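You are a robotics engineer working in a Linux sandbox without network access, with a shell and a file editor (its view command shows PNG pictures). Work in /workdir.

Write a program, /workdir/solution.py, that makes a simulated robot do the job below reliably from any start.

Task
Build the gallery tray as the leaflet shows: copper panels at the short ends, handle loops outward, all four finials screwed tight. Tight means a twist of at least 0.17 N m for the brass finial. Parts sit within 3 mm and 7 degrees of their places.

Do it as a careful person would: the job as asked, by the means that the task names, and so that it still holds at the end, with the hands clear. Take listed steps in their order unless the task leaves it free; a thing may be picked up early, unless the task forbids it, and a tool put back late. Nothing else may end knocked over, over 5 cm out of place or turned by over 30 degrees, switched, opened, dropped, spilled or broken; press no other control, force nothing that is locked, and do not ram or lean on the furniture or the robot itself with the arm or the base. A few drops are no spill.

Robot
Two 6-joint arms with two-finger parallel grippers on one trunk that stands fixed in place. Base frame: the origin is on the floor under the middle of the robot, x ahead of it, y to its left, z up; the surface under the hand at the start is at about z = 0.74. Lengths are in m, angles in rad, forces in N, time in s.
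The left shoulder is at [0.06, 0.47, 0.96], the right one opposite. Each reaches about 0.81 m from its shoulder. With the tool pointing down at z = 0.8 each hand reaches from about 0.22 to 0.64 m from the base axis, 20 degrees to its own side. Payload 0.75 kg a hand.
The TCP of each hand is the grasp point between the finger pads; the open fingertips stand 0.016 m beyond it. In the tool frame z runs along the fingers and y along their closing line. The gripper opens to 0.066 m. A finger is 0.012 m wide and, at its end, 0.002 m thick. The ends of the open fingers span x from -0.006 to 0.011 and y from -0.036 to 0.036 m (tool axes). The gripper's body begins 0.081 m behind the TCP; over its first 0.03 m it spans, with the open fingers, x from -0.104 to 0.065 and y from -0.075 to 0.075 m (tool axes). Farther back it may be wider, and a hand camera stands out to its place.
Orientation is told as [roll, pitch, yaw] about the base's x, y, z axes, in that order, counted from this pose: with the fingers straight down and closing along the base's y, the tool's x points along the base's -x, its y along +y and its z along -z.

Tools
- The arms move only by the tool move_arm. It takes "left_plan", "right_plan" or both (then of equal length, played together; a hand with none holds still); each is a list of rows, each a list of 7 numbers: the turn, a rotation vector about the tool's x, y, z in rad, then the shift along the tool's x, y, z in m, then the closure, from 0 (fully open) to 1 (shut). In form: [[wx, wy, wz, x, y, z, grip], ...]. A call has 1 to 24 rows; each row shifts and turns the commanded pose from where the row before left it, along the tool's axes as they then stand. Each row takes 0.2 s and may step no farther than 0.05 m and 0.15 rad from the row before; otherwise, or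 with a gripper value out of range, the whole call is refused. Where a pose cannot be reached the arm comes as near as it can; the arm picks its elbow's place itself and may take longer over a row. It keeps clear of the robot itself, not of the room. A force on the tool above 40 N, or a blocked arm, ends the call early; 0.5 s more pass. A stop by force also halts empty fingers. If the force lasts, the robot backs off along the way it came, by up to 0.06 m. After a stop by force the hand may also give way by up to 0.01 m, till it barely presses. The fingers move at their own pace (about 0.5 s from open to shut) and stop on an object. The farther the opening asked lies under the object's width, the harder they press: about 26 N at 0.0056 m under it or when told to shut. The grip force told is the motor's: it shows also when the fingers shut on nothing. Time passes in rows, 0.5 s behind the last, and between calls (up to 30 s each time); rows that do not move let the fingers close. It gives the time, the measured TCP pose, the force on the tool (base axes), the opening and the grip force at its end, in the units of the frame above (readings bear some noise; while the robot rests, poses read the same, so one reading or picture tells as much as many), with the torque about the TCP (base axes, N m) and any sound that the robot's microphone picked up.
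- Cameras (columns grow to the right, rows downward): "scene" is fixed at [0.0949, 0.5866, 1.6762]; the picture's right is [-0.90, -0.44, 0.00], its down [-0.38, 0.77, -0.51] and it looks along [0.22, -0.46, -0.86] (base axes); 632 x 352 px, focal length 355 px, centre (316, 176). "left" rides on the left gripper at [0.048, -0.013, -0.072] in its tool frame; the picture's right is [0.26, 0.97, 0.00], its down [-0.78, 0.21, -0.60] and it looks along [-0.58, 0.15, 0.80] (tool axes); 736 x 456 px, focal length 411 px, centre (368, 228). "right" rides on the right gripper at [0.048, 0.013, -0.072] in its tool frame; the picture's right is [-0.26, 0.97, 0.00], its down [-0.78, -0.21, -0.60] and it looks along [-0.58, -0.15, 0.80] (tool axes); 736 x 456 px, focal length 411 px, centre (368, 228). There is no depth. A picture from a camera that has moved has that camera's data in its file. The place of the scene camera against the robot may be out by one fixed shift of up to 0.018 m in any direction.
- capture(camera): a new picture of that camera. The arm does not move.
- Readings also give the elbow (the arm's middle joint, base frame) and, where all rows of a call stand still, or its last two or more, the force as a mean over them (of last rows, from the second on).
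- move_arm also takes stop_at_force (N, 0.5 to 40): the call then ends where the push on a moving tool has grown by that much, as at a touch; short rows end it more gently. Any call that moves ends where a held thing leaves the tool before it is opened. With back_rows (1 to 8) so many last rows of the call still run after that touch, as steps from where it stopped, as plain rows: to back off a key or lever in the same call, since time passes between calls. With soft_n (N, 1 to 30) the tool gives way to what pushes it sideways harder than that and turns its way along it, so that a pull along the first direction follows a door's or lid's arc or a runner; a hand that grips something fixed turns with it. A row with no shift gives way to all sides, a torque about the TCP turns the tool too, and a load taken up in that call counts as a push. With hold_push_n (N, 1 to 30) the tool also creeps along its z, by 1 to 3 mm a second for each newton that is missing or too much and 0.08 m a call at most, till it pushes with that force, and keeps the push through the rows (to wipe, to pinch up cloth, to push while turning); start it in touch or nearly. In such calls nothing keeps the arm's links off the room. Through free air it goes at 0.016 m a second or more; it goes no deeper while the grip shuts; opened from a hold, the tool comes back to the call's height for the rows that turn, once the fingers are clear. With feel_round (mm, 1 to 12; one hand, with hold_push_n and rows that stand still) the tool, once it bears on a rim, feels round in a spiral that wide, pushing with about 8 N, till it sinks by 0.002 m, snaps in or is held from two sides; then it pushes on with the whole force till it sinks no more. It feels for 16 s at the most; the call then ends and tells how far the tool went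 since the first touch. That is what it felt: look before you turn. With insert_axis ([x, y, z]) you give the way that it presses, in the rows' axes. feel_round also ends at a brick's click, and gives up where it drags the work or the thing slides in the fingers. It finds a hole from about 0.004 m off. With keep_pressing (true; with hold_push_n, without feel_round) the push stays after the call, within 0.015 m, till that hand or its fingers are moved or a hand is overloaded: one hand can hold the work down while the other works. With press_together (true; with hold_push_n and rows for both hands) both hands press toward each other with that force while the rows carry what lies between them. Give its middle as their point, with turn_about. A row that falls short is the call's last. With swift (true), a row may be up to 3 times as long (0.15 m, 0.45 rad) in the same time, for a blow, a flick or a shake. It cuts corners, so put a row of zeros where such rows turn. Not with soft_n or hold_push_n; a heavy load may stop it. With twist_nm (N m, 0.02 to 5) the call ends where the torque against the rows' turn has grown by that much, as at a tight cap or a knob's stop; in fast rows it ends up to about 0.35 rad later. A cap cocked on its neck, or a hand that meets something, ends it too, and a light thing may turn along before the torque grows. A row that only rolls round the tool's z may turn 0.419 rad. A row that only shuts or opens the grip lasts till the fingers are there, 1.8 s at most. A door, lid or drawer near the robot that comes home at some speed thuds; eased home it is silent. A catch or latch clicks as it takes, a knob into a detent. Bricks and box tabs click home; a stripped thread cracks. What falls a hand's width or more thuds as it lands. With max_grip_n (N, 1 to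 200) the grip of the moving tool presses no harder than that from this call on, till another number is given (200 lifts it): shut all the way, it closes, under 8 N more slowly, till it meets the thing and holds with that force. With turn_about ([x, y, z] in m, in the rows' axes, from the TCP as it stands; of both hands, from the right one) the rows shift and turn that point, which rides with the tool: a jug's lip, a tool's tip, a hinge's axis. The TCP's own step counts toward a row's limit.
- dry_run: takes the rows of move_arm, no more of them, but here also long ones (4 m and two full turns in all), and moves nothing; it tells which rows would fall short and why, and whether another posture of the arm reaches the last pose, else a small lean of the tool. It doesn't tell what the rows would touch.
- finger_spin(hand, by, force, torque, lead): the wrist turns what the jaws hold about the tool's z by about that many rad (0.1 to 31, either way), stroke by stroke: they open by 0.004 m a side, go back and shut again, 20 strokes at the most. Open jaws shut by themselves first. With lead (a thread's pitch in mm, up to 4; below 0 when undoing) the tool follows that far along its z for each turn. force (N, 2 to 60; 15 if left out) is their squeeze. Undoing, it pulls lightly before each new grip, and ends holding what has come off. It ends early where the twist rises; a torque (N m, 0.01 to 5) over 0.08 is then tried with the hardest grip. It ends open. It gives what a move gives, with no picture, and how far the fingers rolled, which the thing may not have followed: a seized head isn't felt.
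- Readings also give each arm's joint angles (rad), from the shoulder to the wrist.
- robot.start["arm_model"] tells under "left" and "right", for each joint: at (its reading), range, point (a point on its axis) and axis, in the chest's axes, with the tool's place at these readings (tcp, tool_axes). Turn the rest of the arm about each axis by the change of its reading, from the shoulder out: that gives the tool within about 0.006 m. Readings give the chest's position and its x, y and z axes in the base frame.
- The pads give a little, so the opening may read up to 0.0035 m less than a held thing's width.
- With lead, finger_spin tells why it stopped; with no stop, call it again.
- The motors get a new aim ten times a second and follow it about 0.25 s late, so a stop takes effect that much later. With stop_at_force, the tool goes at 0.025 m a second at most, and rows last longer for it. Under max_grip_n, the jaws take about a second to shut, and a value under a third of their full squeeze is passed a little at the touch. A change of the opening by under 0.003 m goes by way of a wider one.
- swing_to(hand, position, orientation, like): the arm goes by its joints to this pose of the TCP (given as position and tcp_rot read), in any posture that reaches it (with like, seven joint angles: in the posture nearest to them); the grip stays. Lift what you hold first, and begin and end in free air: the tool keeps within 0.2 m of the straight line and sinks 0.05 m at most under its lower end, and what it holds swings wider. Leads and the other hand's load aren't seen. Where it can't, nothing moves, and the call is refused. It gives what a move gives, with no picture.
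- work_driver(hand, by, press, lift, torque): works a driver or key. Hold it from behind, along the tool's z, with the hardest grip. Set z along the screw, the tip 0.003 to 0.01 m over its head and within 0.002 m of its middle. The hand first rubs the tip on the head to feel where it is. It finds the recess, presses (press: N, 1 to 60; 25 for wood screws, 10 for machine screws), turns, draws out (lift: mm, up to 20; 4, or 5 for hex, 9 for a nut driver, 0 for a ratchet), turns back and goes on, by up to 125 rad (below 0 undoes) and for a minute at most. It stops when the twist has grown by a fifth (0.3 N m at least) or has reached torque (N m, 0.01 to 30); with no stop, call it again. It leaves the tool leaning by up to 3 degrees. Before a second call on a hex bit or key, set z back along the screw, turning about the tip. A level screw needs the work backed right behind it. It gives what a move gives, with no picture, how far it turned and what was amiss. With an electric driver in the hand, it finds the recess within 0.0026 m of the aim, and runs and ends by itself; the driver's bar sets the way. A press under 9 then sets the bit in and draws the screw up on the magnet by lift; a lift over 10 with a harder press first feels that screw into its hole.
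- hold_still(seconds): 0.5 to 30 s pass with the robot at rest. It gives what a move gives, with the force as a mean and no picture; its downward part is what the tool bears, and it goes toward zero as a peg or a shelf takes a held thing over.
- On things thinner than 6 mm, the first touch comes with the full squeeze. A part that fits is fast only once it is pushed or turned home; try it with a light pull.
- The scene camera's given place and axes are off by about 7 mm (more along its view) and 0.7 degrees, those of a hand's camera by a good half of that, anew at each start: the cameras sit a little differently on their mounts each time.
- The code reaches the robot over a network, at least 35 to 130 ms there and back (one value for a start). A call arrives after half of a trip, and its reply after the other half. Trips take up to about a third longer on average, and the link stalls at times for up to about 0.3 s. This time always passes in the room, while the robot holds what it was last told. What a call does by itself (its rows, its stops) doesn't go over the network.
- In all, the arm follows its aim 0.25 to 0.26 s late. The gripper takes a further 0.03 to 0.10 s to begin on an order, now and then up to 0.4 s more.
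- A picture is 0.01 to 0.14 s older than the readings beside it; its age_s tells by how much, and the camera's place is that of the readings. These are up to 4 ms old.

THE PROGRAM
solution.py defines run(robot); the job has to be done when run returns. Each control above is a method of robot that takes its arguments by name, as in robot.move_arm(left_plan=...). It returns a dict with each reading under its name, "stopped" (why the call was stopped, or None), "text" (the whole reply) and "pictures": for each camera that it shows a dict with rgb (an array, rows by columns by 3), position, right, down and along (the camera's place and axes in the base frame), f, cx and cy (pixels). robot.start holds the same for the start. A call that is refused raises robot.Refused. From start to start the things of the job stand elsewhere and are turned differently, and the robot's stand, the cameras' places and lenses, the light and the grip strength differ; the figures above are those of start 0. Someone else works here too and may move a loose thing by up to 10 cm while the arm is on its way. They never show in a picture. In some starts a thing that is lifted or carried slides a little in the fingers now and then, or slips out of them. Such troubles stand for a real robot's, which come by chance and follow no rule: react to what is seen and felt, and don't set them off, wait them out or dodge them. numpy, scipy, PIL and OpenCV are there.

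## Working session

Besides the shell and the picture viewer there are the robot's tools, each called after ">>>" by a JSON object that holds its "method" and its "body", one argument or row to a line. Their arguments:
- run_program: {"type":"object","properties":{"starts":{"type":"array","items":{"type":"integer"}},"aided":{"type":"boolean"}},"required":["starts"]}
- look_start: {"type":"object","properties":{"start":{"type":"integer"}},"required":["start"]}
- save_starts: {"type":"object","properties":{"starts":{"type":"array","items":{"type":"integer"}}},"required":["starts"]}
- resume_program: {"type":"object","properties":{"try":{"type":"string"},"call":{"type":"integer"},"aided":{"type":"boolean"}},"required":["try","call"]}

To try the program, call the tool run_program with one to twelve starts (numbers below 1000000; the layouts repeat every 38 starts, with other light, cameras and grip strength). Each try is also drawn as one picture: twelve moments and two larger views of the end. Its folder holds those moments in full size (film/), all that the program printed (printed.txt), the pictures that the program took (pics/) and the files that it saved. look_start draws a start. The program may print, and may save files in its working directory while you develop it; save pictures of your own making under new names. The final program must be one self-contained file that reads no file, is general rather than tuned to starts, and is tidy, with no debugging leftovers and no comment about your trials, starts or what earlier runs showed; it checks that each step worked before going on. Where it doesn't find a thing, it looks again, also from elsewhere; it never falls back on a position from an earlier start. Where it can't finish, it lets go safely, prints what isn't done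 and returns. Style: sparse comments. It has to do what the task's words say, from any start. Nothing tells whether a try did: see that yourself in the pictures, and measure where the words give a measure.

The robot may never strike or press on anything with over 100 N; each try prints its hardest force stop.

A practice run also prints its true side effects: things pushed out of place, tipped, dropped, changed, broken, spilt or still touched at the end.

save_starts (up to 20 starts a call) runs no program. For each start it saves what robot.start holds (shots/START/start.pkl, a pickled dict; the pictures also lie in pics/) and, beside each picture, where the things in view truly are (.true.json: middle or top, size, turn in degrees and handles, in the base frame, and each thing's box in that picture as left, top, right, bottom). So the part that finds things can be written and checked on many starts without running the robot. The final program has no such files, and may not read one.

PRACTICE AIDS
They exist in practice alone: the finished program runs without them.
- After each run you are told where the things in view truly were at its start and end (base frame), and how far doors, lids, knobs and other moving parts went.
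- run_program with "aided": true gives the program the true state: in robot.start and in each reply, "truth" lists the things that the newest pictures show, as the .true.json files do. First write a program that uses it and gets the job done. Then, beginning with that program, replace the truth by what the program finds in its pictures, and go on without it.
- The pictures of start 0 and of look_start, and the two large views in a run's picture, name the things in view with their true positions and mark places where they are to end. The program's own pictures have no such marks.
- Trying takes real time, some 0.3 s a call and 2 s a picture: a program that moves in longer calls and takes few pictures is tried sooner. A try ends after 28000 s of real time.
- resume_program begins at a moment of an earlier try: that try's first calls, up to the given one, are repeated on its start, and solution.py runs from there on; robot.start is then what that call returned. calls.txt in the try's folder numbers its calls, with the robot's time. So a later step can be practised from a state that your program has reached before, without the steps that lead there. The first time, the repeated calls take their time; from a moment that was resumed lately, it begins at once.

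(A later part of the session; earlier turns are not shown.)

```bash
cd /workdir && cat src/70_build.py; cat dev/hooks.py dev/e15.py dev/off.py dev/show.py
```

```text
# ---------------------------------------------------------------- handling the parts

PITCH = 0.001
TIGHT = 0.27
# Each try at a seat: how widely the load sways, and how far it is set off along its length.
TRIES = [(1, 0), (1.3, 0), (1.3, 0.0015), (1.3, -0.0015), (2, 0), (1.5, 0.003), (1.5, -0.003), (2.5, 0)]


class Handler(Workplace):
    def see_tray(self, pic, near, least=20, play=1):
        """Refits the tray. True: the picture pins it down at the pose near; False: it is elsewhere; None: unclear."""
        scene, arm = self.scene, pic.arm
        boxes = scene.boxes(arm.part) + (arm.part.shape.solid(pic.tcp @ arm.hold) if arm.part else [])
        T = flat(*scene.tray[:2, 3], TABLE + FLOOR, yaw_of(scene.tray))
        edges = facing(pic, scene.tray, TRAY.edges, boxes)
        edges = edges[~pic.at(pic.colours["white"], pic.pixels(apply(T, edges[:, :3])))]
        fit = refit(pic, T, edges, pose(T[:3, :3], [*near[:2, 3], TABLE + FLOOR]),
                    np.array([1, 1, 15 * play, 2.5 * play, 2.5 * play, 0.5]) * MM)
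        log('    tray', fit.count, fit.match, fit.x * 1e3, fit.doubt * 1e3)
        if fit.surplus < least:
            return False if fit.surplus < -15 else None
        scene.move_tray(fit.pose)
        return True if fit.doubt[3:5].max() < 0.0004 else None

    def see_load(self, pic):
        """Refits the held part, which can only have slid or turned between the pads."""
        arm, shape = pic.arm, pic.arm.part.shape
        T = pic.tcp @ arm.hold
        if shape in PANELS:
            score, found, _ = match_flowers(pic, T, 0.3)
            seen = score > 0.25 or score > 0.15 and apart(T, found) < 0.003
            log('    load', score, untwist(inv(T) @ found) * 1e3)
        else:
            fit = refit(pic, T, facing(pic, T, shape.edges, shape.solid(T)), pic.tcp @ shift(z=0.01),
                        np.array([10, 60, 15, 2.5, 0.4, 2]) * MM)
            found, seen = fit.pose, fit.match > 0.4
            log('    load', fit.count, fit.match, fit.x * 1e3, fit.doubt * 1e3)
        if seen:
            arm.hold = inv(pic.tcp) @ found
        return seen

    def see_taken_panel(self, pic):
        """The camera grazes the panel's face, so the known height has to tell how far off its flowers are."""
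        T = pic.tcp @ pic.arm.hold
        score, found, spot = match_flowers(pic, T, 0)
        ray = spot - pic.camera[:3, 3]
        log('    taken', score, untwist(inv(T) @ found) * 1e3)
        found = shift(*ray * (T - found)[2, 3] / ray[2]) @ found
        if score > 0.18 and apart(T, found) < 0.006:
            pic.arm.hold = inv(pic.tcp) @ found

    def see_part(self, pic, part, play):
        fit = locate(pic, part.shape, part.pose, self.scene.boxes(part), play)
        log('    part', *((fit.count, fit.match, fit.colour, untwist(inv(part.pose) @ fit.pose) * 1e3) if fit else ['none']))
        seen = fit and (fit.match + fit.colour / 2 > 0.8 and fit.colour > 0.3 or part.shape is POST and fit.match > 0.55)
        if seen:
            part.pose = fit.pose
        return bool(seen)

    def check_part(self, part, arm, near, point, distance=0.21, play=0.004):
        """Looks for a part where it should be, if need be from a second side."""
        for turns, farther in ((0, 30, -30, 60, -60, 90, -90), 0), ((50, -50, 90, -90, 20, -20), 0.04):
            pic = self.look_at(point, [arm], distance=distance + farther, near=near, turns=turns)
            if pic and self.scene.over_tray(part.middle):
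                self.see_tray(pic, part.pose)
            if pic and self.see_part(pic, part, play):
                return
        self.scene.lose(part, part.middle)
        raise Failed(f"a {part.shape.name} is not where it should be")

    def find_tray(self, arm):
        """Looks at the whole tray, wherever it has got to."""
        scene = self.scene
        for aside in (0, 0), (0, 0.07), (0, -0.07), (0.07, 0), (-0.07, 0):
            pic = self.look_at(scene.tray[:3, 3] + [*aside, 0], [arm], distance=0.3)
            if pic:
                if self.see_tray(pic, scene.tray, 35):
                    return
                before = scene.tray
                for T in tray_guesses(pic):
                    scene.move_tray(T @ flat(0, 0, 0, PI * (angle(T, before) > PI / 2)))
                    if self.see_tray(pic, T, 70, 2):
                        return
                scene.move_tray(before)
        raise Failed("the tray is not to be seen")

    def seek(self, shape, point):
        """Looks for a missing part, first round the point, then all over the table."""
        scene = self.scene
        rests = [shift(z=z) @ T for T in RESTS[shape] for z in (TABLE, TABLE + FLOOR)] + [IN_RACK] * (shape in PANELS)
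        point = np.r_[point[:2], TABLE + 0.02]
        others = sorted(self.table_points(), key=lambda p: norm(p - point))
        for pic in itertools.chain(self.sweep([point]), self.sweep(others)):
            for _, fit in sorted([s for rest in rests for s in scene.sight(pic, shape, rest)], key=lambda s: -s[1].count)[:2]:
                log('    sighted', fit.match, fit.seen, fit.pose[:3, 3] * 1e3, fit.pose[2, 2])
                close = self.look_at(apply(fit.pose, shape.middle), distance=0.22, turns=(40, -40, 80, -80))
                if close:
                    scene.gather([pic, close], [s for rest in rests for s in scene.sight(close, shape, rest)])
                if not scene.missing(shape):
                    log('    found', scene.parts[-1].score, scene.parts[-1].middle * 1e3, scene.parts[-1].pose[2, 2])
                    return

    def holds(self, arm):
        width = GRIPS[arm.part.shape].width
        return max(0.001, width - 0.0035) < arm.gap < width + 0.002

    def check_grip(self, arm):
        if not self.holds(arm):
            raise Failed(f"the {arm.part.shape.name} is not in the fingers")

    def take(self, move):
        arm, part, grip = move.arm, move.part, GRIPS[move.part.shape]
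        part.pose = part.pose @ move.turn

        def grasp(height=0):
            return shift(z=height) @ part.pose @ move.grasp

        over = part.shape.heights(part.pose)[1] + 0.022 - grasp()[2, 3]
        for _ in range(2):
            if part.slot is None:
                self.check_part(part, arm, grasp(), (part.middle + grasp()[:3, 3]) / 2)
            if not arm.reaches(grasp(), -0.003):
                raise Failed(f"the {part.shape.name} has to be taken another way")
            self.travel(arm, hover(grasp(), 0.02))
            arm.get_in_step()
            arm.spread(max(grip.opening, 0.036))
            arm.ease(grasp(over + 0.015), 0.02)
            arm.ease(grasp(over + 0.006))
            if part.slot is not None or self.see_part(arm.look(), part, 0.002):
                break
        arm.spread(grip.opening)
        arm.ease(grasp(over))
        arm.move(grasp(), 0.006)
        log('    at grasp', untwist(inv(grasp()) @ arm.tcp) * 1e3)
        if (arm.tcp - grasp())[2, 3] > 0.002:
            arm.move(grasp(-min(0.004, (arm.tcp - grasp())[2, 3])))
        if (arm.tcp - grasp())[2, 3] > 0.005:
            raise Failed(f"the fingers do not get down to the {part.shape.name}")
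        arm.fingers(0)
        arm.part, arm.hold = part, twist(untwist(inv(arm.tcp) @ grasp()) * [0, 1, 0, 1, 0, 1]) @ inv(move.grasp)
        log('    gap', arm.gap * 1e3, untwist(inv(grasp()) @ arm.tcp) * 1e3)
        self.check_grip(arm)
        if part.shape in PANELS:
            self.see_taken_panel(arm.look())

    def carry(self, arm, to, on_tray):
        """Brings the held part over the pose to, by way of a pose that shows the tray; tells whether it is there."""
        scene = self.scene
        T = to @ inv(arm.hold)
        T = hover(T, T[2, 3] - arm.part.shape.heights(to)[0])
        self.rise(arm)
        self.check_grip(arm)
        boxes = scene.boxes(arm.part)

        def worth(P):
            view = View(arm, arm.motors(P))
            edges = facing(view, scene.tray, TRAY.edges[::3], boxes + arm.part.shape.solid(P @ arm.hold))
            across = 1 - edges[view.shows(apply(scene.tray, edges[:, :3])), 3:5] ** 2
            return min(across.sum(0).min(), 30) - 50 * apart(P, T)

        drawn_back = [shift(*rot_z(yaw_of(T)) @ X * d) @ T for d in (-0.04, 0.04, 0.08, 0.12, 0.16, 0.2, 0.25)]
        self.travel(arm, max([T] + [P for P in drawn_back if on_tray and free_cost(arm, P, boxes) < np.inf], key=worth))
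        self.check_grip(arm)
        pic = arm.look()
        self.see_load(pic)
        return self.see_tray(pic, to)

    def height_over(self, arm, to):
        middle = arm.part.shape.middle
        return (apply(arm.tcp @ arm.hold, middle) - apply(to, middle))[2]

    def thread(self, arm, place, entry, sway):
        """Lowers the load past an opening while the wrist sways it round; tells whether it went in."""
        T, end = place() @ inv(arm.hold), max(entry - 0.009, -0.002)
        poses, size = [], np.array([1 / HAND, 1 / HAND, 0.5 / max(0.02, arm.part.shape.half[0])]) * sway
        for k, height in enumerate(np.linspace(entry + 0.002, entry - 0.004, 14)):
            turn = rot(size * [np.cos(1.1 * k), np.sin(1.1 * k), np.sin(0.7 * k)])
            poses.append(shift(z=height) @ T @ shift(z=-HAND) @ pose(turn) @ shift(z=HAND))
        arm.follow(arm.line(poses[0], 0.004) + poses[1:] + arm.line(shift(z=end) @ T, 0.002, poses[-1]))
        height = self.height_over(arm, place())
        log('    thread', entry * 1e3, (height - entry) * 1e3, (arm.tcp - T)[:2, 3] * 1e3, arm.force)
        return height < entry - (0.0028 if arm.part.shape is FINIAL else 0.0045)

    def enter(self, arm, place, entries, sway):
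        """Lines the load up with its seat and lowers it there; where it catches, it is lifted out again."""
        def goal(height):
            return shift(z=height) @ place() @ inv(arm.hold)

        def sinks():
            for entry in entries:
                if not self.thread(arm, place, entry, sway):
                    return False
            if arm.part.shape is FINIAL:
                return True
            for height in [*np.arange(entry - 0.016, 0.004, -0.013), -0.002]:
                arm.move(goal(height), 0.004)
                log('    sink', height * 1e3, self.height_over(arm, place()) * 1e3, (arm.tcp - goal(0))[:2, 3] * 1e3, arm.force)
                if self.height_over(arm, place()) > height + (0.007 if height > 0 else 0.0055):
                    return False
            return True

        arm.ease(goal(entries[0] + 0.018))
        arm.ease(goal(entries[0] + 0.012))
        self.check_grip(arm)
        pic = arm.look()
        self.see_load(pic)
        if self.see_tray(pic, goal(0)) is False and self.scene.over_tray(place()[:3, 3]):
            self.line_up(arm, place)
            return False
        if self.height_over(arm, place()) < entries[0] + 0.008:
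            arm.move(goal(entries[0] + 0.018))
        arm.ease(goal(entries[0] + 0.006))
        if sinks():
            return True
        arm.move(goal(entries[0] + 0.028), 0.008)
        return False

    def line_up(self, arm, place):
        on_tray = self.scene.over_tray(place()[:3, 3])
        if not self.carry(arm, place(), on_tray) and on_tray:
            self.find_tray(arm)
        T = place() @ inv(arm.hold)
        T = hover(T, T[2, 3] - arm.part.shape.heights(place())[0])
        if apart(T, arm.tcp) > 0.01:
            self.travel(arm, T)

    def give(self, arm, target, slot=None):
        part, scene, grip = arm.part, self.scene, GRIPS[arm.part.shape]
        on_tray, seat, aside = scene.over_tray(target[:3, 3]), inv(scene.tray) @ target, 0

        def place():
            return scene.tray @ seat if on_tray else target

        self.line_up(arm, place)
        if slot is not None or part.shape in PANELS and abs(target[2, 1]) < 0.3:
            entries = [0.0475, 0.038] if part.shape is POST and abs(seat[0, 3]) < 0.01 else grip.entries if on_tray else [0.01]
            for sway, aside in TRIES:
                if self.enter(arm, lambda: place() @ shift(aside), entries, grip.sway * sway):
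                    break
                if aside < 0:
                    self.line_up(arm, place)
            else:
                raise Failed(f"the {part.shape.name} does not go in")
        else:
            arm.move(shift(z=-0.001) @ place() @ inv(arm.hold), 0.006)
        log('    seated', self.height_over(arm, place()) * 1e3, (arm.tcp @ arm.hold - place())[:2, 3] * 1e3, arm.force)
        self.check_grip(arm)
        if part.shape is FINIAL and slot is not None:
            part.tight = self.screw(arm, slot)
        part.pose, part.slot, arm.part = place(), None, None
        arm.fingers(grip.opening)
        if slot is not None:
            self.check_part(part, arm, arm.tcp, 0.8 * part.middle + 0.2 * scene.tray[:3, 3], 0.23, 0.002)
            if apart(part.pose, place()) > 0.005:
                raise Failed(f"the {part.shape.name} sits beside its place")
            part.pose, part.slot = place(), slot

    def pull_tray(self, step):
        """Slides the tray by a part that sits on its middle line; tells whether there was one to hold."""
        scene, moves = self.scene, []
        for part in scene.riders():
            lever = (part.middle - scene.tray[:3, 3]) * [1, 1, 0]
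            if part.slot is not None and norm(np.cross(lever, step)) < 0.01 * norm(step):
                to = shift(*step) @ part.pose
                take = grip_costs(self.arms, part.shape, part.pose, scene.boxes(part))
                moves.append(Move(self.arms, part, take, grip_costs(self.arms, part.shape, to, []), to))
                moves[-1].cost += DETOUR * (lever @ step < 0)
        move = min(moves, key=lambda m: m.cost, default=None)
        if move is None or move.cost == np.inf:
            return False
        arm = move.arm
        log('PULL', step * 1e3, move.part.shape.name, move.cost, arm.name)
        self.find_tray(arm)
        self.take(move)
        before = arm.tcp
        try:
            arm.drag(step)
        finally:
            scene.move_tray(flat(*arm.tcp[:2, 3], 0, yaw_of(arm.tcp @ inv(before))) @ shift(*-before[:2, 3]) @ scene.tray)
            arm.part = None
            arm.fingers(GRIPS[move.part.shape].opening)
        log('    pulled', (arm.tcp - before)[:3, 3] * 1e3, yaw_of(arm.tcp @ inv(before)) * 1e3)
        self.find_tray(arm)
        return True

    def slide_rail(self, rail, arm, touch, step):
        """Draws a rail over the table with the shut fingers' tip in one of its holes."""
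        def at(height):
            return shift(z=height) @ rail.pose @ touch

        self.check_part(rail, arm, at(0), rail.middle, 0.3)
        arm.spread(0)
        self.travel(arm, hover(at(0), 0.02))
        arm.get_in_step()
        for height in 0.025, 0.016, 0.008:
            arm.ease(at(height), 0.02)
        arm.move(at(-0.007), 0.003)
        before = arm.tcp
        log('    pressed', (arm.tcp - at(0))[:3, 3] * 1e3, arm.force)
< truncated lines 302-430 >
                break
        return best

    def shift_tray(self, least_x=0.0):
        """Slides the tray, as little as will do, to where the hands reach its corners upright; tells whether it did."""
        scene = self.scene
        boxes = scene.boxes(TRAY, *scene.riders()) + PLATFORM
        outline = apply(scene.tray, slab(147, 84.5, -9, 0, 5)[:, :3])

        def strain(step):
            corners = [tool((scene.tray @ S)[:3, 3] + step + 0.04 * Z) for S in SLOTS[FINIAL]]
            stretch = max(min(arm.stretch(T) for arm in self.arms) for T in corners)
            return max(0, stretch - 0.565) + max(0, least_x - scene.tray[0, 3] - step[0]) + 0.1 * norm(step)

        def free(a, b):
            return all(scene.on_table(apply(shift(*s) @ scene.tray, TRAY.corners[:8] * 0.8))
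                       and clearance(outline + s, 0, boxes) > 0.012 for s in (a / 2, a, a + b / 2, a + b) if s.any())

        ways = [(scene.tray[:3, 1] * y, scene.tray[:3, 0] * x) for x, y, _ in grid(*[range(-120, 121, 15)] * 2, [0])]
        ways.sort(key=lambda way: strain(sum(way)) + 0.008 * sum(step.any() for step in way))
        way = next(way for way in ways if free(*way))
        return strain(np.zeros(3)) > 0.015 and any([step.any() and self.pull_tray(step) for step in way])

    def free_hands(self):
        """After a failed step: puts down what is still held, and notes what has been lost."""
        arm = self.busy
        part = arm.part
        if part and self.holds(arm):
            self.give(arm, part.pose)
        elif part:
            self.scene.lose(part, apply(arm.tcp @ arm.hold, part.shape.middle))
            arm.part = None
            arm.fingers(max(arm.gap + 0.01, GRIPS[part.shape].opening))
        self.rise(arm)

    def advance(self, shape):
        scene = self.scene
        if scene.missing(shape):
            self.seek(shape, scene.last_seen)
        if not scene.loose(shape):
            raise Failed(f"a {shape.name} is nowhere to be seen")
        if shape is FINIAL:
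            self.shift_tray()
        parts, slots = scene.loose(shape), scene.open_slots(shape)
        for _ in range(3):
            move = self.plan(parts, slots)
            if move.cost > 3 * DETOUR and self.shift_tray(0.395 * (shape is RAIL)):
                move = self.plan(parts, slots)
            if move.cost == np.inf:
                break
            log_move(self, move)
            if move.slide:
                self.slide_rail(move.part, *move.slide)
            else:
                self.take(move)
                self.give(move.arm, move.to, move.slot)
            if move.part.slot is not None:
                return
            parts, slots = [move.part], [move.bound_for]
        raise Failed(f"a {shape.name} or its place is out of reach")

    def build(self, shapes=SLOTS):
        for shape in shapes:
            troubles = 0
            while self.scene.open_slots(shape):
                try:
                    self.free_hands()
                    save_state(self)
                    self.advance(shape)
                    troubles = 0
                except Failed as trouble:
                    log('TROUBLE', trouble)
                    troubles += 1
                    if troubles > 5:
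                        raise

# ---- dev hooks
import pickle, os, time, sys, re
np.set_printoptions(precision=1, suppress=True, linewidth=200)
_LOGF = open('log.txt', 'a', buffering=1)
CALLS = []; NOW = [0, 0]
def log(*a): print('[%d %ds p%d]' % (len(CALLS), NOW[0], NOW[1] - 1), *[('%.3g' % v if isinstance(v, (float, np.floating)) else v) for v in a], file=_LOGF)
class Rec:
    def __init__(s, robot):
        s._r = robot; s.start = robot.start; s.Refused = robot.Refused; s.f = open('calls.pkl', 'wb'); s.n = 0
        pickle.dump(robot.start, s.f)
    def __getattr__(s, k):
        def f(**kw):
            try: r = getattr(s._r, k)(**kw)
            except s.Refused as e:
                pickle.dump((k, kw, str(e)), s.f); s.f.flush(); log('REFUSED', k, e); raise
            c = dict(r); c['pictures'] = {n: {a: b for a, b in p.items() if a != 'rgb'} for n, p in r['pictures'].items()}
            CALLS.append(k); pickle.dump((k, kw, c), s.f); s.f.flush(); NOW[0] = r.get('time') or NOW[0]
            if r.get('truth'): s.truth = r['truth']
            ex = {a: b for a, b in c.items() if not a.startswith(('left_', 'right_', 'chest', 'left joints', 'right joints')) and a not in ('pictures', 'truth', 'text', 'time', 'taken', 'stops so far') and b}
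            if ex: log('  reply', k, ex)
            return r
        return f
_SHOTF = open('shots.pkl', 'wb'); _look = Arm.look
def _shot(arm):
    p = _look(arm); NOW[1] += 1
    pickle.dump(dict(tag=sys._getframe(1).f_code.co_name, h=arm.name, call=len(CALLS), camera=p.camera, tcp=p.tcp, gap=p.gap, q=p.q, hold=arm.hold, held=arm.part and arm.part.shape.name, truth=arm.robot.__dict__.get('truth'),
                     scene=JOB and JOB[0].scene and (JOB[0].scene.tray, [(q.shape.name, q.pose, q.slot is not None) for q in JOB[0].scene.parts if q is not arm.part])), _SHOTF); _SHOTF.flush(); return p
Arm.look = _shot
JOB = []; _init = Workplace.__init__
def _init2(self, robot): JOB.append(self); _init(self, Rec(robot))
Workplace.__init__ = _init2
def save_state(b):
    sc=b.scene
    pickle.dump(dict(tray=sc.tray,leaflet=sc.leaflet,rack=sc.rack,footing=sc.footing,x=b.calx,mounts=[a.mount for a in b.arms],busy=b.arms.index(b.busy),
        parts=[(p.shape.name,p.pose,None if p.slot is None else [S is p.slot for S in SLOTS[p.shape]].index(True)) for p in sc.parts]),open('state_%d.pkl'%len(CALLS),'wb'))
def load_state(b,f):
    d=pickle.load(open(f,'rb'));sc=b.scene=Scene(d['tray']);sc.leaflet,sc.rack,sc.footing,b.calx=d['leaflet'],d['rack'],d['footing'],d['x'];SH={s.name:s for s in SLOTS}
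    for i,a in enumerate(b.arms): a.mount=d['mounts'][i];a.calibrate(d['x'][18*i:18*i+18]);a.get_in_step()
    b.busy=b.arms[d['busy']]
    for n,T,k in d['parts']: sc.parts.append(Part(SH[n],T));sc.parts[-1].slot=None if k is None else SLOTS[SH[n]][k]
def log_move(b,m):
    G=GRIPS[m.part.shape];j=[g is m.grasp for g in G.poses].index(True)
    log('MOVE',m.part.shape.name,m.cost,m.arm.name,m.part.middle*1e3,m.to[:3,3]*1e3,G.tilts[j],round(m.grasp[0,3]*1e3),'RELAY'*(m.slot is None),m.slide and ('SLIDE',m.slide[0].name,(m.part.pose@m.slide[1])[:3,2]*10,round(m.slide[1][0,3]*1e3),m.slide[2]*1e3) or '')
START=int(os.getcwd().split('start')[-1].split('_')[0]) if 'start' in os.getcwd() else 0
def resume(robot, run, call):
    first = pickle.load(open('/workdir/runs/%s/calls.pkl' % run, 'rb'))
    robot.start = {**first, **robot.start, 'pictures': first['pictures'], 'arm_model': first['arm_model']}
    b = Builder(robot); load_state(b, '/workdir/runs/%s/state_%d.pkl' % (run, call)); return b

DROP = [None]; _send = Arm.send
def _send2(arm, aims):
    if DROP[0] is None or not arm.part: return _send(arm, aims)
    P = np.array([arm.aim[:3, 3]] + [T[:3, 3] for T in aims]); s = np.cumsum(norm(np.diff(P, axis=0), axis=1))
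    if s[-1] < DROP[0]: DROP[0] -= s[-1]; return _send(arm, aims)
    k = int((s >= DROP[0]).argmax()); DROP[0] = None; rows = []
    for i, T in enumerate(aims[:k + 2]):
        rows.append([*untwist(inv(arm.aim) @ T).tolist(), 1.0 if i < k else float(1 - (arm.gap + 0.005) / OPEN)]); arm.aim = T
    arm.robot.move_arm(**{arm.name + '_plan': rows[:24]}); arm.read(arm.robot.move_arm(**{arm.name + '_plan': [[0] * 6 + [1]]}))
    log('DEVDROP', arm.part.shape.name, arm.tcp[:3, 3] * 1e3)
    arm.lose_step(); arm.trim = np.zeros(6); raise Failed('dev drop')
Arm.send = _send2
def mem():
    import resource; return int(resource.getrusage(resource.RUSAGE_SELF).ru_maxrss / 1024), int(time.process_time())

def drops(b):
    rng = np.random.default_rng(START); sc = b.scene; b.build([POST]); _take = b.take
    def take(m):
        _take(m)
        if rng.random() < (0.6 if m.part.shape in PANELS else 0.85): DROP[0] = 0.08 if rng.random() < 0.6 else rng.uniform(0.1, 0.3)
    b.take = take; b.seek = lambda *a: None; b.shift_tray = lambda *a: False
    for shape in list(SLOTS)[1:]:
        for k in range(len(SLOTS[shape])):
            if not sc.loose(shape): break
            try: DROP[0] = None; b.advance(shape)
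            except Failed as e:
                log('TROUBLE', e); DROP[0] = None; n = len(sc.parts)
                try:
                    b.free_hands()
                    if len(sc.parts) < n:
                        for turn in (0, 70, -70, 140):
                            if b.look_at(np.r_[sc.last_seen[:2], 0.76], distance=0.26, turns=(turn, turn * 0.7, -turn)): log('DROPPIC', shape.name, sc.last_seen * 1e3)
                except Failed as e: log('TROUBLE2', e); b.busy.part = None
def run(robot):
    import traceback
    b = Builder(robot)
    try:
        b.survey()
        if START >= 1000: drops(b)
        else: b.build()
        b.travel(b.busy, parked(b.busy))
    except Exception:
        log('CRASH', traceback.format_exc())
    log('END', {s.name: len(b.scene.open_slots(s)) for s in SLOTS if b.scene.open_slots(s)}, sum(p.tight for p in b.scene.parts), mem())
import pickle,sys,glob,os
exec(''.join(open(f).read() for f in sorted(glob.glob('/workdir/src/*.py'))))
np.set_printoptions(precision=2, suppress=True, linewidth=200)
class FakeArm:
    def __init__(s,name): s.name=name; s.side=1 if name=='left' else -1
    def true_pose(s,q): return s.tcp
    lens=410.9,np.array([367.5,227.5]),np.array([736,456])
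def mkpic(s):
    a=FakeArm(s['h']);a.q=s['q'];a.gap=s['gap'];a.tcp=s['tcp'];a.eye=inv(s['tcp'])@s['camera'];a.cast=s.get('cast',np.zeros(2))
    p=Picture(dict(rgb=cv2.imdecode(s['png'],1) if 'png' in s else cv2.imread(s['file'])[:,:,::-1].copy(),f=410.9,cx=368,cy=228),a);p.tag=s['tag'];p.truth=s.get('truth');return p
def rect(p,F,half,cell,step=0.005):
    im=np.ascontiguousarray(p.from_above(p.rgb,F,half,cell)[:,:,::-1]); o=im.copy()
    for ax in (0,1):
        n=int(half[ax]/step)
        for k in range(-n,n+1):
            c=int(round((k*step+half[ax])/cell))
            if ax==0: cv2.line(o,(c,0),(c,9999),(0,0,255),1); cv2.putText(im,'%g'%round(k*step*1e3,1),(c+1,10),0,.35,(255,255,0),1);cv2.putText(o,'%g'%round(k*step*1e3,1),(c+1,10),0,.35,(255,255,0),1)
            else: cv2.line(o,(0,c),(9999,c),(0,0,255),1); cv2.putText(im,'%g'%round(k*step*1e3,1),(0,c-1),0,.35,(255,255,0),1);cv2.putText(o,'%g'%round(k*step*1e3,1),(0,c-1),0,.35,(255,255,0),1)
    return cv2.addWeighted(im,.7,o,.3,0)
def hs(ims):
    H=max(i.shape[0] for i in ims); return np.hstack([np.pad(i,((0,H-i.shape[0]),(0,2),(0,0))) for i in ims])
def vs(ims):
    H=max(i.shape[1] for i in ims); return np.vstack([np.pad(i,((0,2),(0,H-i.shape[1]),(0,0))) for i in ims])
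def ray(p,uv): d=p.camera[:3,:3]@np.r_[(np.array(uv)-p.centre)/p.f,1]; return p.camera[:3,3],d/norm(d)
def tri(obs):
    A=np.zeros((3,3));b=np.zeros(3)
    for p,uv in obs:
        o,d=ray(p,uv);M=np.eye(3)-np.outer(d,d);A+=M;b+=M@o
    X=np.linalg.solve(A,b);return X,[norm(np.cross(X-ray(p,uv)[0],ray(p,uv)[1]))*1e3 for p,uv in obs]
def onz(p,uv,z): o,d=ray(p,uv); return o+d*(z-o[2])/d[2]
def calls(run):
    f=open(run+'/calls.pkl','rb');o=[]
    while 1:
        try:o.append(pickle.load(f))
        except Exception:return o
class FakeRobot:
    def __init__(s,start): s.start=start
def draw(p,T,edges,im=None,col=(0,0,255),sc=1):
    if im is None: im=cv2.resize(np.ascontiguousarray(p.rgb[:,:,::-1]),None,fx=sc,fy=sc,interpolation=cv2.INTER_CUBIC)
    for u in p.project(apply(inv(p.camera)@T,edges[:,:3])):
        if abs(u).max()<3000: cv2.circle(im,tuple(np.round(((u+.5)*sc-.5)*16).astype(int)),14,col,-1,cv2.LINE_AA,4)
    return im
SH={s.name:s for s in SLOTS}
def shots(run):
    f=open(run+'/shots.pkl','rb');o=[]
    while 1:
        try:o.append(pickle.load(f))
        except Exception:break
    F=sorted([g for g in glob.glob(run+'/pics/*.png') if 'scene' not in g and int(os.path.basename(g).split('_')[0])],key=lambda g:int(os.path.basename(g).split('_')[0]))
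    for s,g in zip(o,F[-len(o):] if len(F)>len(o)+1 or os.path.exists(run+'/film.png') else F): s['file']=g
    return o
def log(*a): print(*a)
def load(run):
    d=pickle.load(open(run+'/scene.pkl','rb'));R=FakeRobot(pickle.load(open(run+'/calls.pkl','rb')));arms=[Arm(R,'left'),Arm(R,'right')]
    for i,a in enumerate(arms): a.calibrate(d['x'][18*i:18*i+18])
    sc=Scene(d['tray']);sc.leaflet=d['leaflet'];sc.rack=d['rack']
    for n,T,s in d['parts']: sc.parts.append(Part(SH[n],T));sc.parts[-1].score=s;sc.footing=np.vstack([sc.footing,apply(T,SH[n].corners)])
    return arms,sc
def top(sc,truth=(),k=400):
    im=np.full((int(.7*k),int(1.4*k),3),255,np.uint8);px=lambda P:np.c_[(.7-P[:,1])*k,(.82-P[:,0])*k].astype(np.int32);C=grid(*[(-1000,1000)]*3)
    def bx(b,col): cv2.polylines(im,[cv2.convexHull(px(apply(b[0],C*b[1])))],True,col,1)
    for b in PLATFORM+sc.rack+TRAY.solid(sc.tray): bx(b,(90,90,90))
    T,h=sc.leaflet;cv2.polylines(im,[px(apply(T,[(-.1,h[1],-.1),(-.1,-h[1],-.1),(-.1,-h[1],.2),(-.1,h[1],.2)]))],True,(200,0,200),1)
    for p in sc.parts:
        for b in p.shape.solid(p.pose): bx(b,{'steel':(255,0,0),'brass':(0,160,200),'copper':(0,0,255),'wood':(0,60,100)}[p.shape.colour])
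        cv2.putText(im,'%.1f'%getattr(p,'score',0),tuple(px(p.middle[None])[0]+[5,-3]),0,.3,(0,0,0),1)
    for t in truth: cv2.circle(im,tuple(px(np.array([t['centre']]))[0]),2,(0,200,0),-1)
    return im
def state(run,call=None):
    run='runs/'+run;R=FakeRobot(pickle.load(open(run+'/calls.pkl','rb')));b=Builder(R)
    call=call or max(int(g.split('_')[-1][:-4]) for g in glob.glob(run+'/state_*'))
    d=pickle.load(open('%s/state_%d.pkl'%(run,call),'rb'));sc=b.scene=Scene(d['tray']);sc.leaflet,sc.rack,sc.footing=d['leaflet'],d['rack'],d['footing']
    for i,a in enumerate(b.arms): a.calibrate(d['x'][18*i:18*i+18])
    for n,T,k in d['parts']: sc.parts.append(Part(SH[n],T));sc.parts[-1].slot=None if k is None else SLOTS[SH[n]][k]
    return b
exec(open('dev/off.py').read())
ims=[];sc=float(os.environ.get('SC',1))
for a in sys.argv[1:]:
    if not a.lstrip('-').isdigit(): S=shots(glob.glob('runs/*'+a)[-1]);continue
    s=S[int(a)];p=mkpic(s);im=np.ascontiguousarray(p.rgb[:,:,::-1])
    if s['scene'] and not os.environ.get('RAW'):
        W,P=s['scene'];L=[(TRAY,W,(255,0,255))]+[(SH[n],T,(0,0,255)) for n,T,_ in P]+([(SH[s['held']],p.tcp@s['hold'],(255,255,0))] if s['held'] else []);B=[b for sh,T,_ in L for b in sh.solid(T)]
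        for sh,T,c in L:
            e=facing(p,T,sh.edges if c[0]!=255 or sh not in PANELS else np.vstack([sh.edges,sh.flowers]),B);e=e[p.at(p.clear,p.pixels(apply(T,e[:,:3])))];draw(p,T,e[::1 if c[1] else 2],im,c)
    cv2.putText(im,'%s %s %s'%(a,s['tag'],s['h']),(5,450),0,.6,(0,255,255),2);ims.append(cv2.resize(im,None,fx=sc,fy=sc,interpolation=cv2.INTER_AREA if sc<1 else cv2.INTER_CUBIC))
n=max(1,int(2.05/sc));cv2.imwrite('tmp/a.png',vs([hs(ims[i:i+n]) for i in range(0,len(ims),n)]))
```

```bash
cd /workdir && sed -n 296,435p src/70_build.py; cat dev/mock.py dev/sim.py dev/ed.py; cat tmp/lg.sh tmp/st.py tmp/cl.py tmp/p2.py; nproc; free -g
```

```text
        arm.get_in_step()
        for height in 0.025, 0.016, 0.008:
            arm.ease(at(height), 0.02)
        arm.move(at(-0.007), 0.003)
        before = arm.tcp
        log('    pressed', (arm.tcp - at(0))[:3, 3] * 1e3, arm.force)
        arm.move(shift(*step) @ at(-0.007), 0.005)
        log('    slid', (arm.tcp - at(0))[:3, 3] * 1e3, arm.force)
        rail.pose = shift(*(arm.tcp - before)[:2, 3]) @ rail.pose
        arm.move(shift(z=0.008) @ arm.tcp, 0.002)
        self.check_part(rail, arm, arm.tcp, rail.middle, 0.3, 0.012)

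    def regrip(self, arm, slot, height, start):
        """Lets go of a finial, winds the wrist back to start and lines up anew; tells how high the finial stands."""
        arm.fingers(0.036)
        arm.move(shift(z=0.012) @ arm.true_pose(arm.goal))
        if not arm.in_step:
            arm.get_in_step()
        arm.roll(start - arm.goal[5])
        pic = arm.look()
        self.see_tray(pic, self.scene.tray @ slot)
        T = shift(z=height) @ self.scene.tray @ slot
        fit = refit(pic, T, facing(pic, T, FINIAL.edges, FINIAL.solid(T)), T, np.array([3, 3, 0.01, 0.7, 0.7, 3]) * MM)
        log('    finial', fit.match, fit.x[3:] * 1e3, (height + fit.x[5]) * 1e3)
        if fit.match > 0.3:
            height, T = np.clip(height + fit.x[5] / 2, 0, 0.008), fit.pose
        T = tool([*T[:2, 3], TABLE + FLOOR + slot[2, 3] + height + 0.021], yaw_of(arm.true_pose(arm.goal)) + PI)
        arm.ease(shift(z=0.005) @ T)
        for _ in range(3):
            arm.ease(T)
            if apart(arm.tcp, T) < 0.002:
                break
        arm.spread(0)
        return height

    def tighten(self, arm):
        """Turns on in small steps with the full grip; tells whether the twist came up."""
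        twists = [0]
        while arm.goal[5] < 1.5:
            stopped = arm.roll(0.08 if twists[-1] > 0.13 else 0.15, max_grip_n=200)
            twists.append(arm.twist)
            log('    tighten', arm.q[5], (arm.goal - arm.q)[5] * 1e3, arm.twist, arm.force, arm.gap * 1e3)
            if stopped or not self.holds(arm):
                break
            if np.mean(twists[-2:]) > TIGHT:
                return True
        return False

    def screw(self, arm, slot):
        """Runs the held finial down its thread in light strokes, then tightens it; tells whether it is tight."""
        height, down, tight = 0.0068, False, False
        for stroke in range(18):
            try:
                if stroke:
                    height = self.regrip(arm, slot, height, -1 if down else -2.85)
                start = arm.q[5]
                if down:
                    tight, stopped = self.tighten(arm), False
                else:
                    stopped = arm.roll(2.85 - arm.goal[5], twist_nm=0.08, max_grip_n=9)
                    log('    stroke', arm.q[5], arm.twist, arm.force, arm.gap * 1e3, (arm.tcp - self.scene.tray @ slot)[:3, 3] * 1e3)
            except Failed as trouble:
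                log('    SCREW TROUBLE', trouble)
                continue
            if tight or arm.gap < 0.012:
                break
            height = max(0, height - PITCH * (arm.q[5] - start) / 2 / PI)
            down = not down and height < (0.0025 if stopped else 0.0001)
        arm.spread(0.036)
        arm.roll(0, max_grip_n=200)
        return tight


class Builder(Handler):
    def halfway_places(self, part):
        """Free places where a part can be set down to be taken anew, the handiest for both arms first."""
        scene, shape = self.scene, part.shape
        if shape in PANELS:
            places = [scene.tray @ S for S in [slot(0, 0, 0, 90)] + scene.open_slots(shape)]
            return [T for T in places if all(apart(T, other.pose) > 0.045 for other in scene.parts)]
        turns = {FINIAL: [0], POST: (0, 30, 60), RAIL: (0, 15, -15), HANDLE: range(0, 360, 30)}[shape]
        places, boxes = [], scene.boxes(part)
        for p, turn in itertools.product(grid(range(220, 621, 15), range(-240, 241, 30), [0]), turns):
            T = flat(*p[:2], TABLE + FLOOR * scene.over_tray(p), yaw_of(scene.tray) + turn * DEG)
            if scene.on_table(apply(T, shape.corners)):
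                room = clearance(apply(shift(z=0.02 * scene.over_tray(p)) @ T, shape.edges[::3, :3]), 0, boxes + PLATFORM)
                if room > 0.008:
                    places.append((norm(p[:2] - [0.3, 0]) - 3 * room + RANDOM.uniform(0, 0.1), T))
        return [T for _, T in sorted(places, key=lambda place: place[0])[:50]]

    def best_slide(self, rail, give):
        """The slide that makes a rail handiest: cost, arm, the tool's pose in the rail's frame, and step."""
        scene, boxes = self.scene, self.scene.boxes(rail)

        def awkward(arm, T):
            return pose_cost(arm, T, hand_balls(0, arm.side), boxes) if arm.reaches(hover(T, 0.02)) else np.inf

        touches = [(arm, hole, tool(rail.middle + rail.pose[:3, 0] * hole + RAIL.half[2] * Z, yaw * DEG, tilt * DEG)
                    @ shift(*-FINGER[0][0])) for arm, hole, yaw, tilt in
                   itertools.product(self.arms, (-0.125, 0, 0.125), range(0, 360, 15), (25, 35, 45))]
        touches = [touch for touch in touches if awkward(touch[0], touch[2]) < np.inf]
        outline, options = apply(rail.pose, RAIL.edges[::4, :3]), [(np.inf,)]
        for step in grid(range(-90, 91, 15), range(-120, 121, 40), [0]):
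            if step.any() and scene.on_table(apply(rail.pose, RAIL.corners * 0.7) + step) and all(
                    clearance(outline + u * step, 0, boxes) > 0.013 * u for u in (0.25, 0.5, 0.75, 1)):
                take = grip_costs(self.arms, RAIL, shift(*step) @ rail.pose, boxes)
                cost = Move(self.arms, rail, take, give, rail.pose).cost + 10 * norm(step)
                along, across, _ = step @ rail.pose[:3, :3]
                options += [(cost + awkward(arm, T) + awkward(arm, shift(*step) @ T) + 0.5 * T[:3, 2] @ step / norm(step),
                             arm, inv(rail.pose) @ T, step) for arm, hole, T in touches
                            if cost < min(o[0] for o in options) and (not hole or along * np.sign(hole) > 4 * abs(across))]
        return min(options, key=lambda o: o[0])

    def plan(self, parts, slots):
        """The best move for one of these parts: straight to a slot if that is easy, or else halfway."""
        scene, arms, shape = self.scene, self.arms, parts[0].shape
        takes = [grip_costs(arms, shape, part.pose, scene.boxes(part)) for part in parts]
        gives = [grip_costs(arms, shape, scene.tray @ S, scene.boxes(*parts), shape is FINIAL) for S in slots]
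        moves = [[Move(arms, part, take, give, scene.tray @ S, S) for S, give in zip(slots, gives)]
                 for part, take in zip(parts, takes)]
        pairs = zip(*linear_sum_assignment([[min(move.cost, 100) for move in row] for row in moves]))
        # Panels change hands in open slots, so the hardest goes first; other parts make room for each other.
        for i, j in sorted(pairs, key=lambda pair: moves[pair[0]][pair[1]].cost, reverse=shape in PANELS):
            best, part = moves[i][j], parts[i]
            for T in self.halfway_places(part) if best.cost > DETOUR else []:
                there = grip_costs(arms, shape, T, scene.boxes(part))
                move = Move(arms, part, takes[i], there, T)
                move.cost += Move(arms, part, there, gives[j], T).cost + DETOUR
                best = min(best, move, key=lambda m: m.cost)
            if shape is RAIL and best.cost > 2 * DETOUR:
                cost, *slide = self.best_slide(part, gives[j])
                if cost + DETOUR < best.cost:
                    best.cost, best.slide = cost + DETOUR, slide
            best.bound_for = slots[j]
            if best.cost < np.inf:
                break
        return best

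    def shift_tray(self, least_x=0.0):
        """Slides the tray, as little as will do, to where the hands reach its corners upright; tells whether it did."""
exec(open('dev/sim.py').read())
IMG=cv2.imread(shots('runs/018_start6')[94]['file'])[:,:,::-1].copy()
class Mock:
    class Refused(Exception): pass
    def __init__(s,b): s.b=b;s.T={a.name:a.reading for a in b.arms};s.g={'left':0,'right':0};s.n=0;s.rows=0;s.pics=0;s.tw=0;s.w=0.02
    def reply(s):
        r={'stopped':None}
        for h,T in s.T.items():
            r.update({h+'_position':T[:3,3],h+'_tcp_rot':Rotation.from_matrix(T[:3,:3]@DOWN).as_euler('xyz'),h+'_finger_gap':max((1-s.g[h])*OPEN,s.w[h] if isinstance(s.w,dict) else s.w),h+'_ft_force':[0,0,0],h+'_torque':-T[:3,2]*.3,h+'_joint angles':[0]*7})
        return r
    def move_arm(s,**k):
        s.n+=1
        for h in s.T:
            for row in k.get(h+'_plan',[]):
                assert norm(row[3:6])<=.05 and (norm(row[:3])<=.15 or norm(row[:2])==0 and abs(row[2])<.419) and len(k[h+'_plan'])<=24,row
                s.T[h]=s.T[h]@twist(np.array(row[:6],float));s.g[h]=row[6];s.rows+=1
        return s.reply()
    def swing_to(s,hand,position,orientation,like): s.n+=1;s.T[hand]=pose(Rotation.from_euler('xyz',orientation).as_matrix()@DOWN,position);return s.reply()
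    def capture(s,camera):
        s.pics+=1;a=s.b.arms[camera=='right'];C=shift(*a.camera_bias)@s.T[camera]@a.mount
        return {'pictures':{camera:dict(rgb=IMG,position=C[:3,3],right=C[:3,0],down=C[:3,1],along=C[:3,2])}}
SAG=SAG*0;FRICTION=FRICTION*0;time.sleep=lambda t:None
def save_state(b): pass
def mock(n):
    b=synth(n);R=b.robot=Mock(b);b.busy=b.arms[0];R.w={'left':0,'right':0}
    for a in b.arms: a.robot=R;a.get_in_step(parked(a))
    b.see_tray=lambda *a:True;b.see_part=lambda *a:True;b.see_load=lambda p:True;b.see_taken_panel=lambda p:None
    t=b.take
    def take(m): R.w[m.arm.name]=getattr(m,'grip',GRIPS[m.part.shape]).width;t(m)
    b.take=take;return b
if __name__=='__main__':
    def log(*a):
        if a[0] in('TROUBLE','PULL'): print(*a)
    def log_move(b,m): print(brief(m),end='; ')
    for n in map(int,sys.argv[1:]):
        b=mock(n);b.build();print('\ncalls',b.robot.n,'rows',b.robot.rows,'pics',b.robot.pics,[p.tight for p in b.scene.parts if p.shape is FINIAL])
exec(open('dev/off.py').read());exec(open('dev/lay.py').read())
START=pickle.load(open('runs/015_start0/calls.pkl','rb'))
NM={'grooved post':POST,'brass panel':BRASS,'copper panel':COPPER,'wooden rail':RAIL,'loop handle':HANDLE,'brass finial':FINIAL}
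def synth(n,seed=0):
    rng=np.random.default_rng(n+100*seed);R=FakeRobot(START);arms=[Arm(R,'left'),Arm(R,'right')]
    for a in arms: a.calibrate(np.r_[rng.normal(size=6)*[.01,.004,.006,.04,.03,.035],np.zeros(12)])
    T=things(n);t=T[[t['name'] for t in T].index('oblong tray')];sc=Scene(flat(*t['centre'][:2],.75,wrap(t['yaw']*DEG-PI/2,PI)+PI/2))
    for t in T:
        sh=NM.get(t['name'])
        if sh: P=flat(*t['centre'][:2],.752 if sh in PANELS else .74,(t['yaw']-90*(sh is HANDLE))*DEG)@shift(*-sh.middle[:2]);sc.parts.append(Part(sh,P))
    sc.find_rack();far=max(apply(p.pose,p.shape.corners)[:,0].max() for p in sc.parts if p.shape is RAIL)
    sc.leaflet=leaflet_box(flat(max(far+.03,.66),sc.tray[1,3]-.08*(n in(8,36)),TABLE,0))
    for sh in SLOTS:
        while sc.missing(sh):
            s=1 if sh is POST else -1;P=flat(rng.uniform(.28,.66),sc.tray[1,3]+s*rng.uniform(.19,.5),.74,rng.uniform(0,6.3))@shift(*-sh.middle[:2])
            if clearance(apply(P,sh.edges[:,:3]),0,sc.boxes())>.015: sc.parts.append(Part(sh,P))
    sc.footing=np.vstack([sc.footing]+[apply(p.pose,p.shape.corners) for p in sc.parts])
    b=Builder.__new__(Builder);b.arms,b.scene=arms,sc;return b
def brief(m):
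    G=GRIPS[m.part.shape];j=[g is m.grasp for g in G.poses].index(True)
    return '%s%s %.1f %s t%d'%(m.part.shape.name[:4],'>'*(m.slot is None),m.cost,m.arm.name[0],G.tilts[j])+(' @%d,%d'%tuple(m.part.middle[:2]*1e3) if m.cost>9 else '')
def sub(f,*pairs):
    s=open(f).read()
    for a,b in zip(pairs[::2],pairs[1::2]):
        assert s.count(a)==1,(f,a,s.count(a)); s=s.replace(a,b)
    open(f,'w').write(s)
def cut(f,a,b,new):
    s=open(f).read();i=s.index(a);j=s.index(b,i+1) if b else len(s);open(f,'w').write(s[:i]+new+s[j:])
#!/bin/bash
# lg.sh RUN from to
awk -v a=$2 -v b=$3 '{n=substr($1,2)+0; if ($1 ~ /^\[/ && n>=a && n<=b) print}' /workdir/runs/$1/log.txt | grep -v -E "${4:-ease}" | sed -E 's/ +/ /g; s/\[ /[/g; s/ \]/]/g; s/([0-9])\.([] ])/\1\2/g' | cut -c1-${W:-200}
import sys,glob,re
for run in sorted(glob.glob('runs/%s*'%sys.argv[1])):
    o=[];ent=None
    for l in open(run+'/log.txt'):
        w=l.split()
        if len(w)<4: continue
        if w[3]=='MOVE': o.append([w[4][0]+("'" if 'RELAY' in l else '>' if 'SLIDE' in l else ''),0]);ent=None
        if w[3]=='thread' and o:
            ent=ent or w[4]
            o[-1][1]+=w[4]==ent
        if w[3]=='TROUBLE' and o: o[-1][0]='!'+o[-1][0]
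    print(run.split('start')[1].rjust(4),' '.join(a+(str(n) if n>1 else '') for a,n in o),w[1])
exec(open('dev/off.py').read())
C=calls('runs/'+sys.argv[1])
for i in range(int(sys.argv[2]),int(sys.argv[3])+1):
    k,kw,r=C[i];h='left' if 'left_plan' in kw or 'left' in kw.values() else 'right'
    if isinstance(r,dict) and h+'_position' in r:
        a=Arm(FakeRobot(C[0]),h);a.read(r);print(i,k[:5],h[0],len(kw.get(h+'_plan',[])),np.array(r[h+'_position'])*1e3,a.q,a.stretch(a.tcp).round(3),r[h+'_ft_force'],round(a.gap*1e3,1),r.get('heard') or '',(r['stopped'] or '')[:60])
exec(open('dev/sim.py').read())
def log(*a): pass
def log_move(b,m):
    if m.cost>5 or m.slide: o.append(brief(m)+(' slide %s %s'%(m.slide[0].name[0],(m.slide[2][:2]*1e3).astype(int)) if m.slide else ''))
def take(b,m): m.arm.part=m.part
def give(b,arm,to,slot=None): arm.part.pose,arm.part.slot=to,slot
def slide_rail(b,r,arm,touch,step): r.pose=shift(*step)@r.pose
_pull=Handler.pull_tray
class Ok(Exception): pass
def pull(b,step):
    def t(m): raise Ok
    b.take=t
    try: _pull(b,step);o.append('NOPULL');return False
    except Ok: b.scene.move_tray(shift(*step)@b.scene.tray);o.append('pull %s'%(step[:2]*1e3).astype(int));return True
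    finally: del b.take
Builder.take,Builder.give,Builder.slide_rail,Builder.pull_tray=take,give,slide_rail,pull
for n in map(int,sys.argv[1:]):
    b=synth(n,int(os.environ.get('SEED',0)));sc=b.scene;o=[];t=time.time();t0=(sc.tray[:2,3]*1e3).astype(int)
    for sh in SLOTS:
        for k in range(8):
            if not sc.loose(sh): break
            try: b.advance(sh)
            except Failed as e:
                o.append('FAIL %s %s'%(sh.name,[(p.middle[:2]*1e3).astype(int).tolist() for p in sc.loose(sh)]))
                for p,S in zip(sc.loose(sh),sc.open_slots(sh)): p.pose,p.slot=sc.tray@S,S
    print(n,t0,'; '.join(o),round(time.time()-t),flush=True)
2
               total        used        free      shared  buff/cache   available
Mem:               3           0           3           0           0           3
Swap:              0           0           0
```

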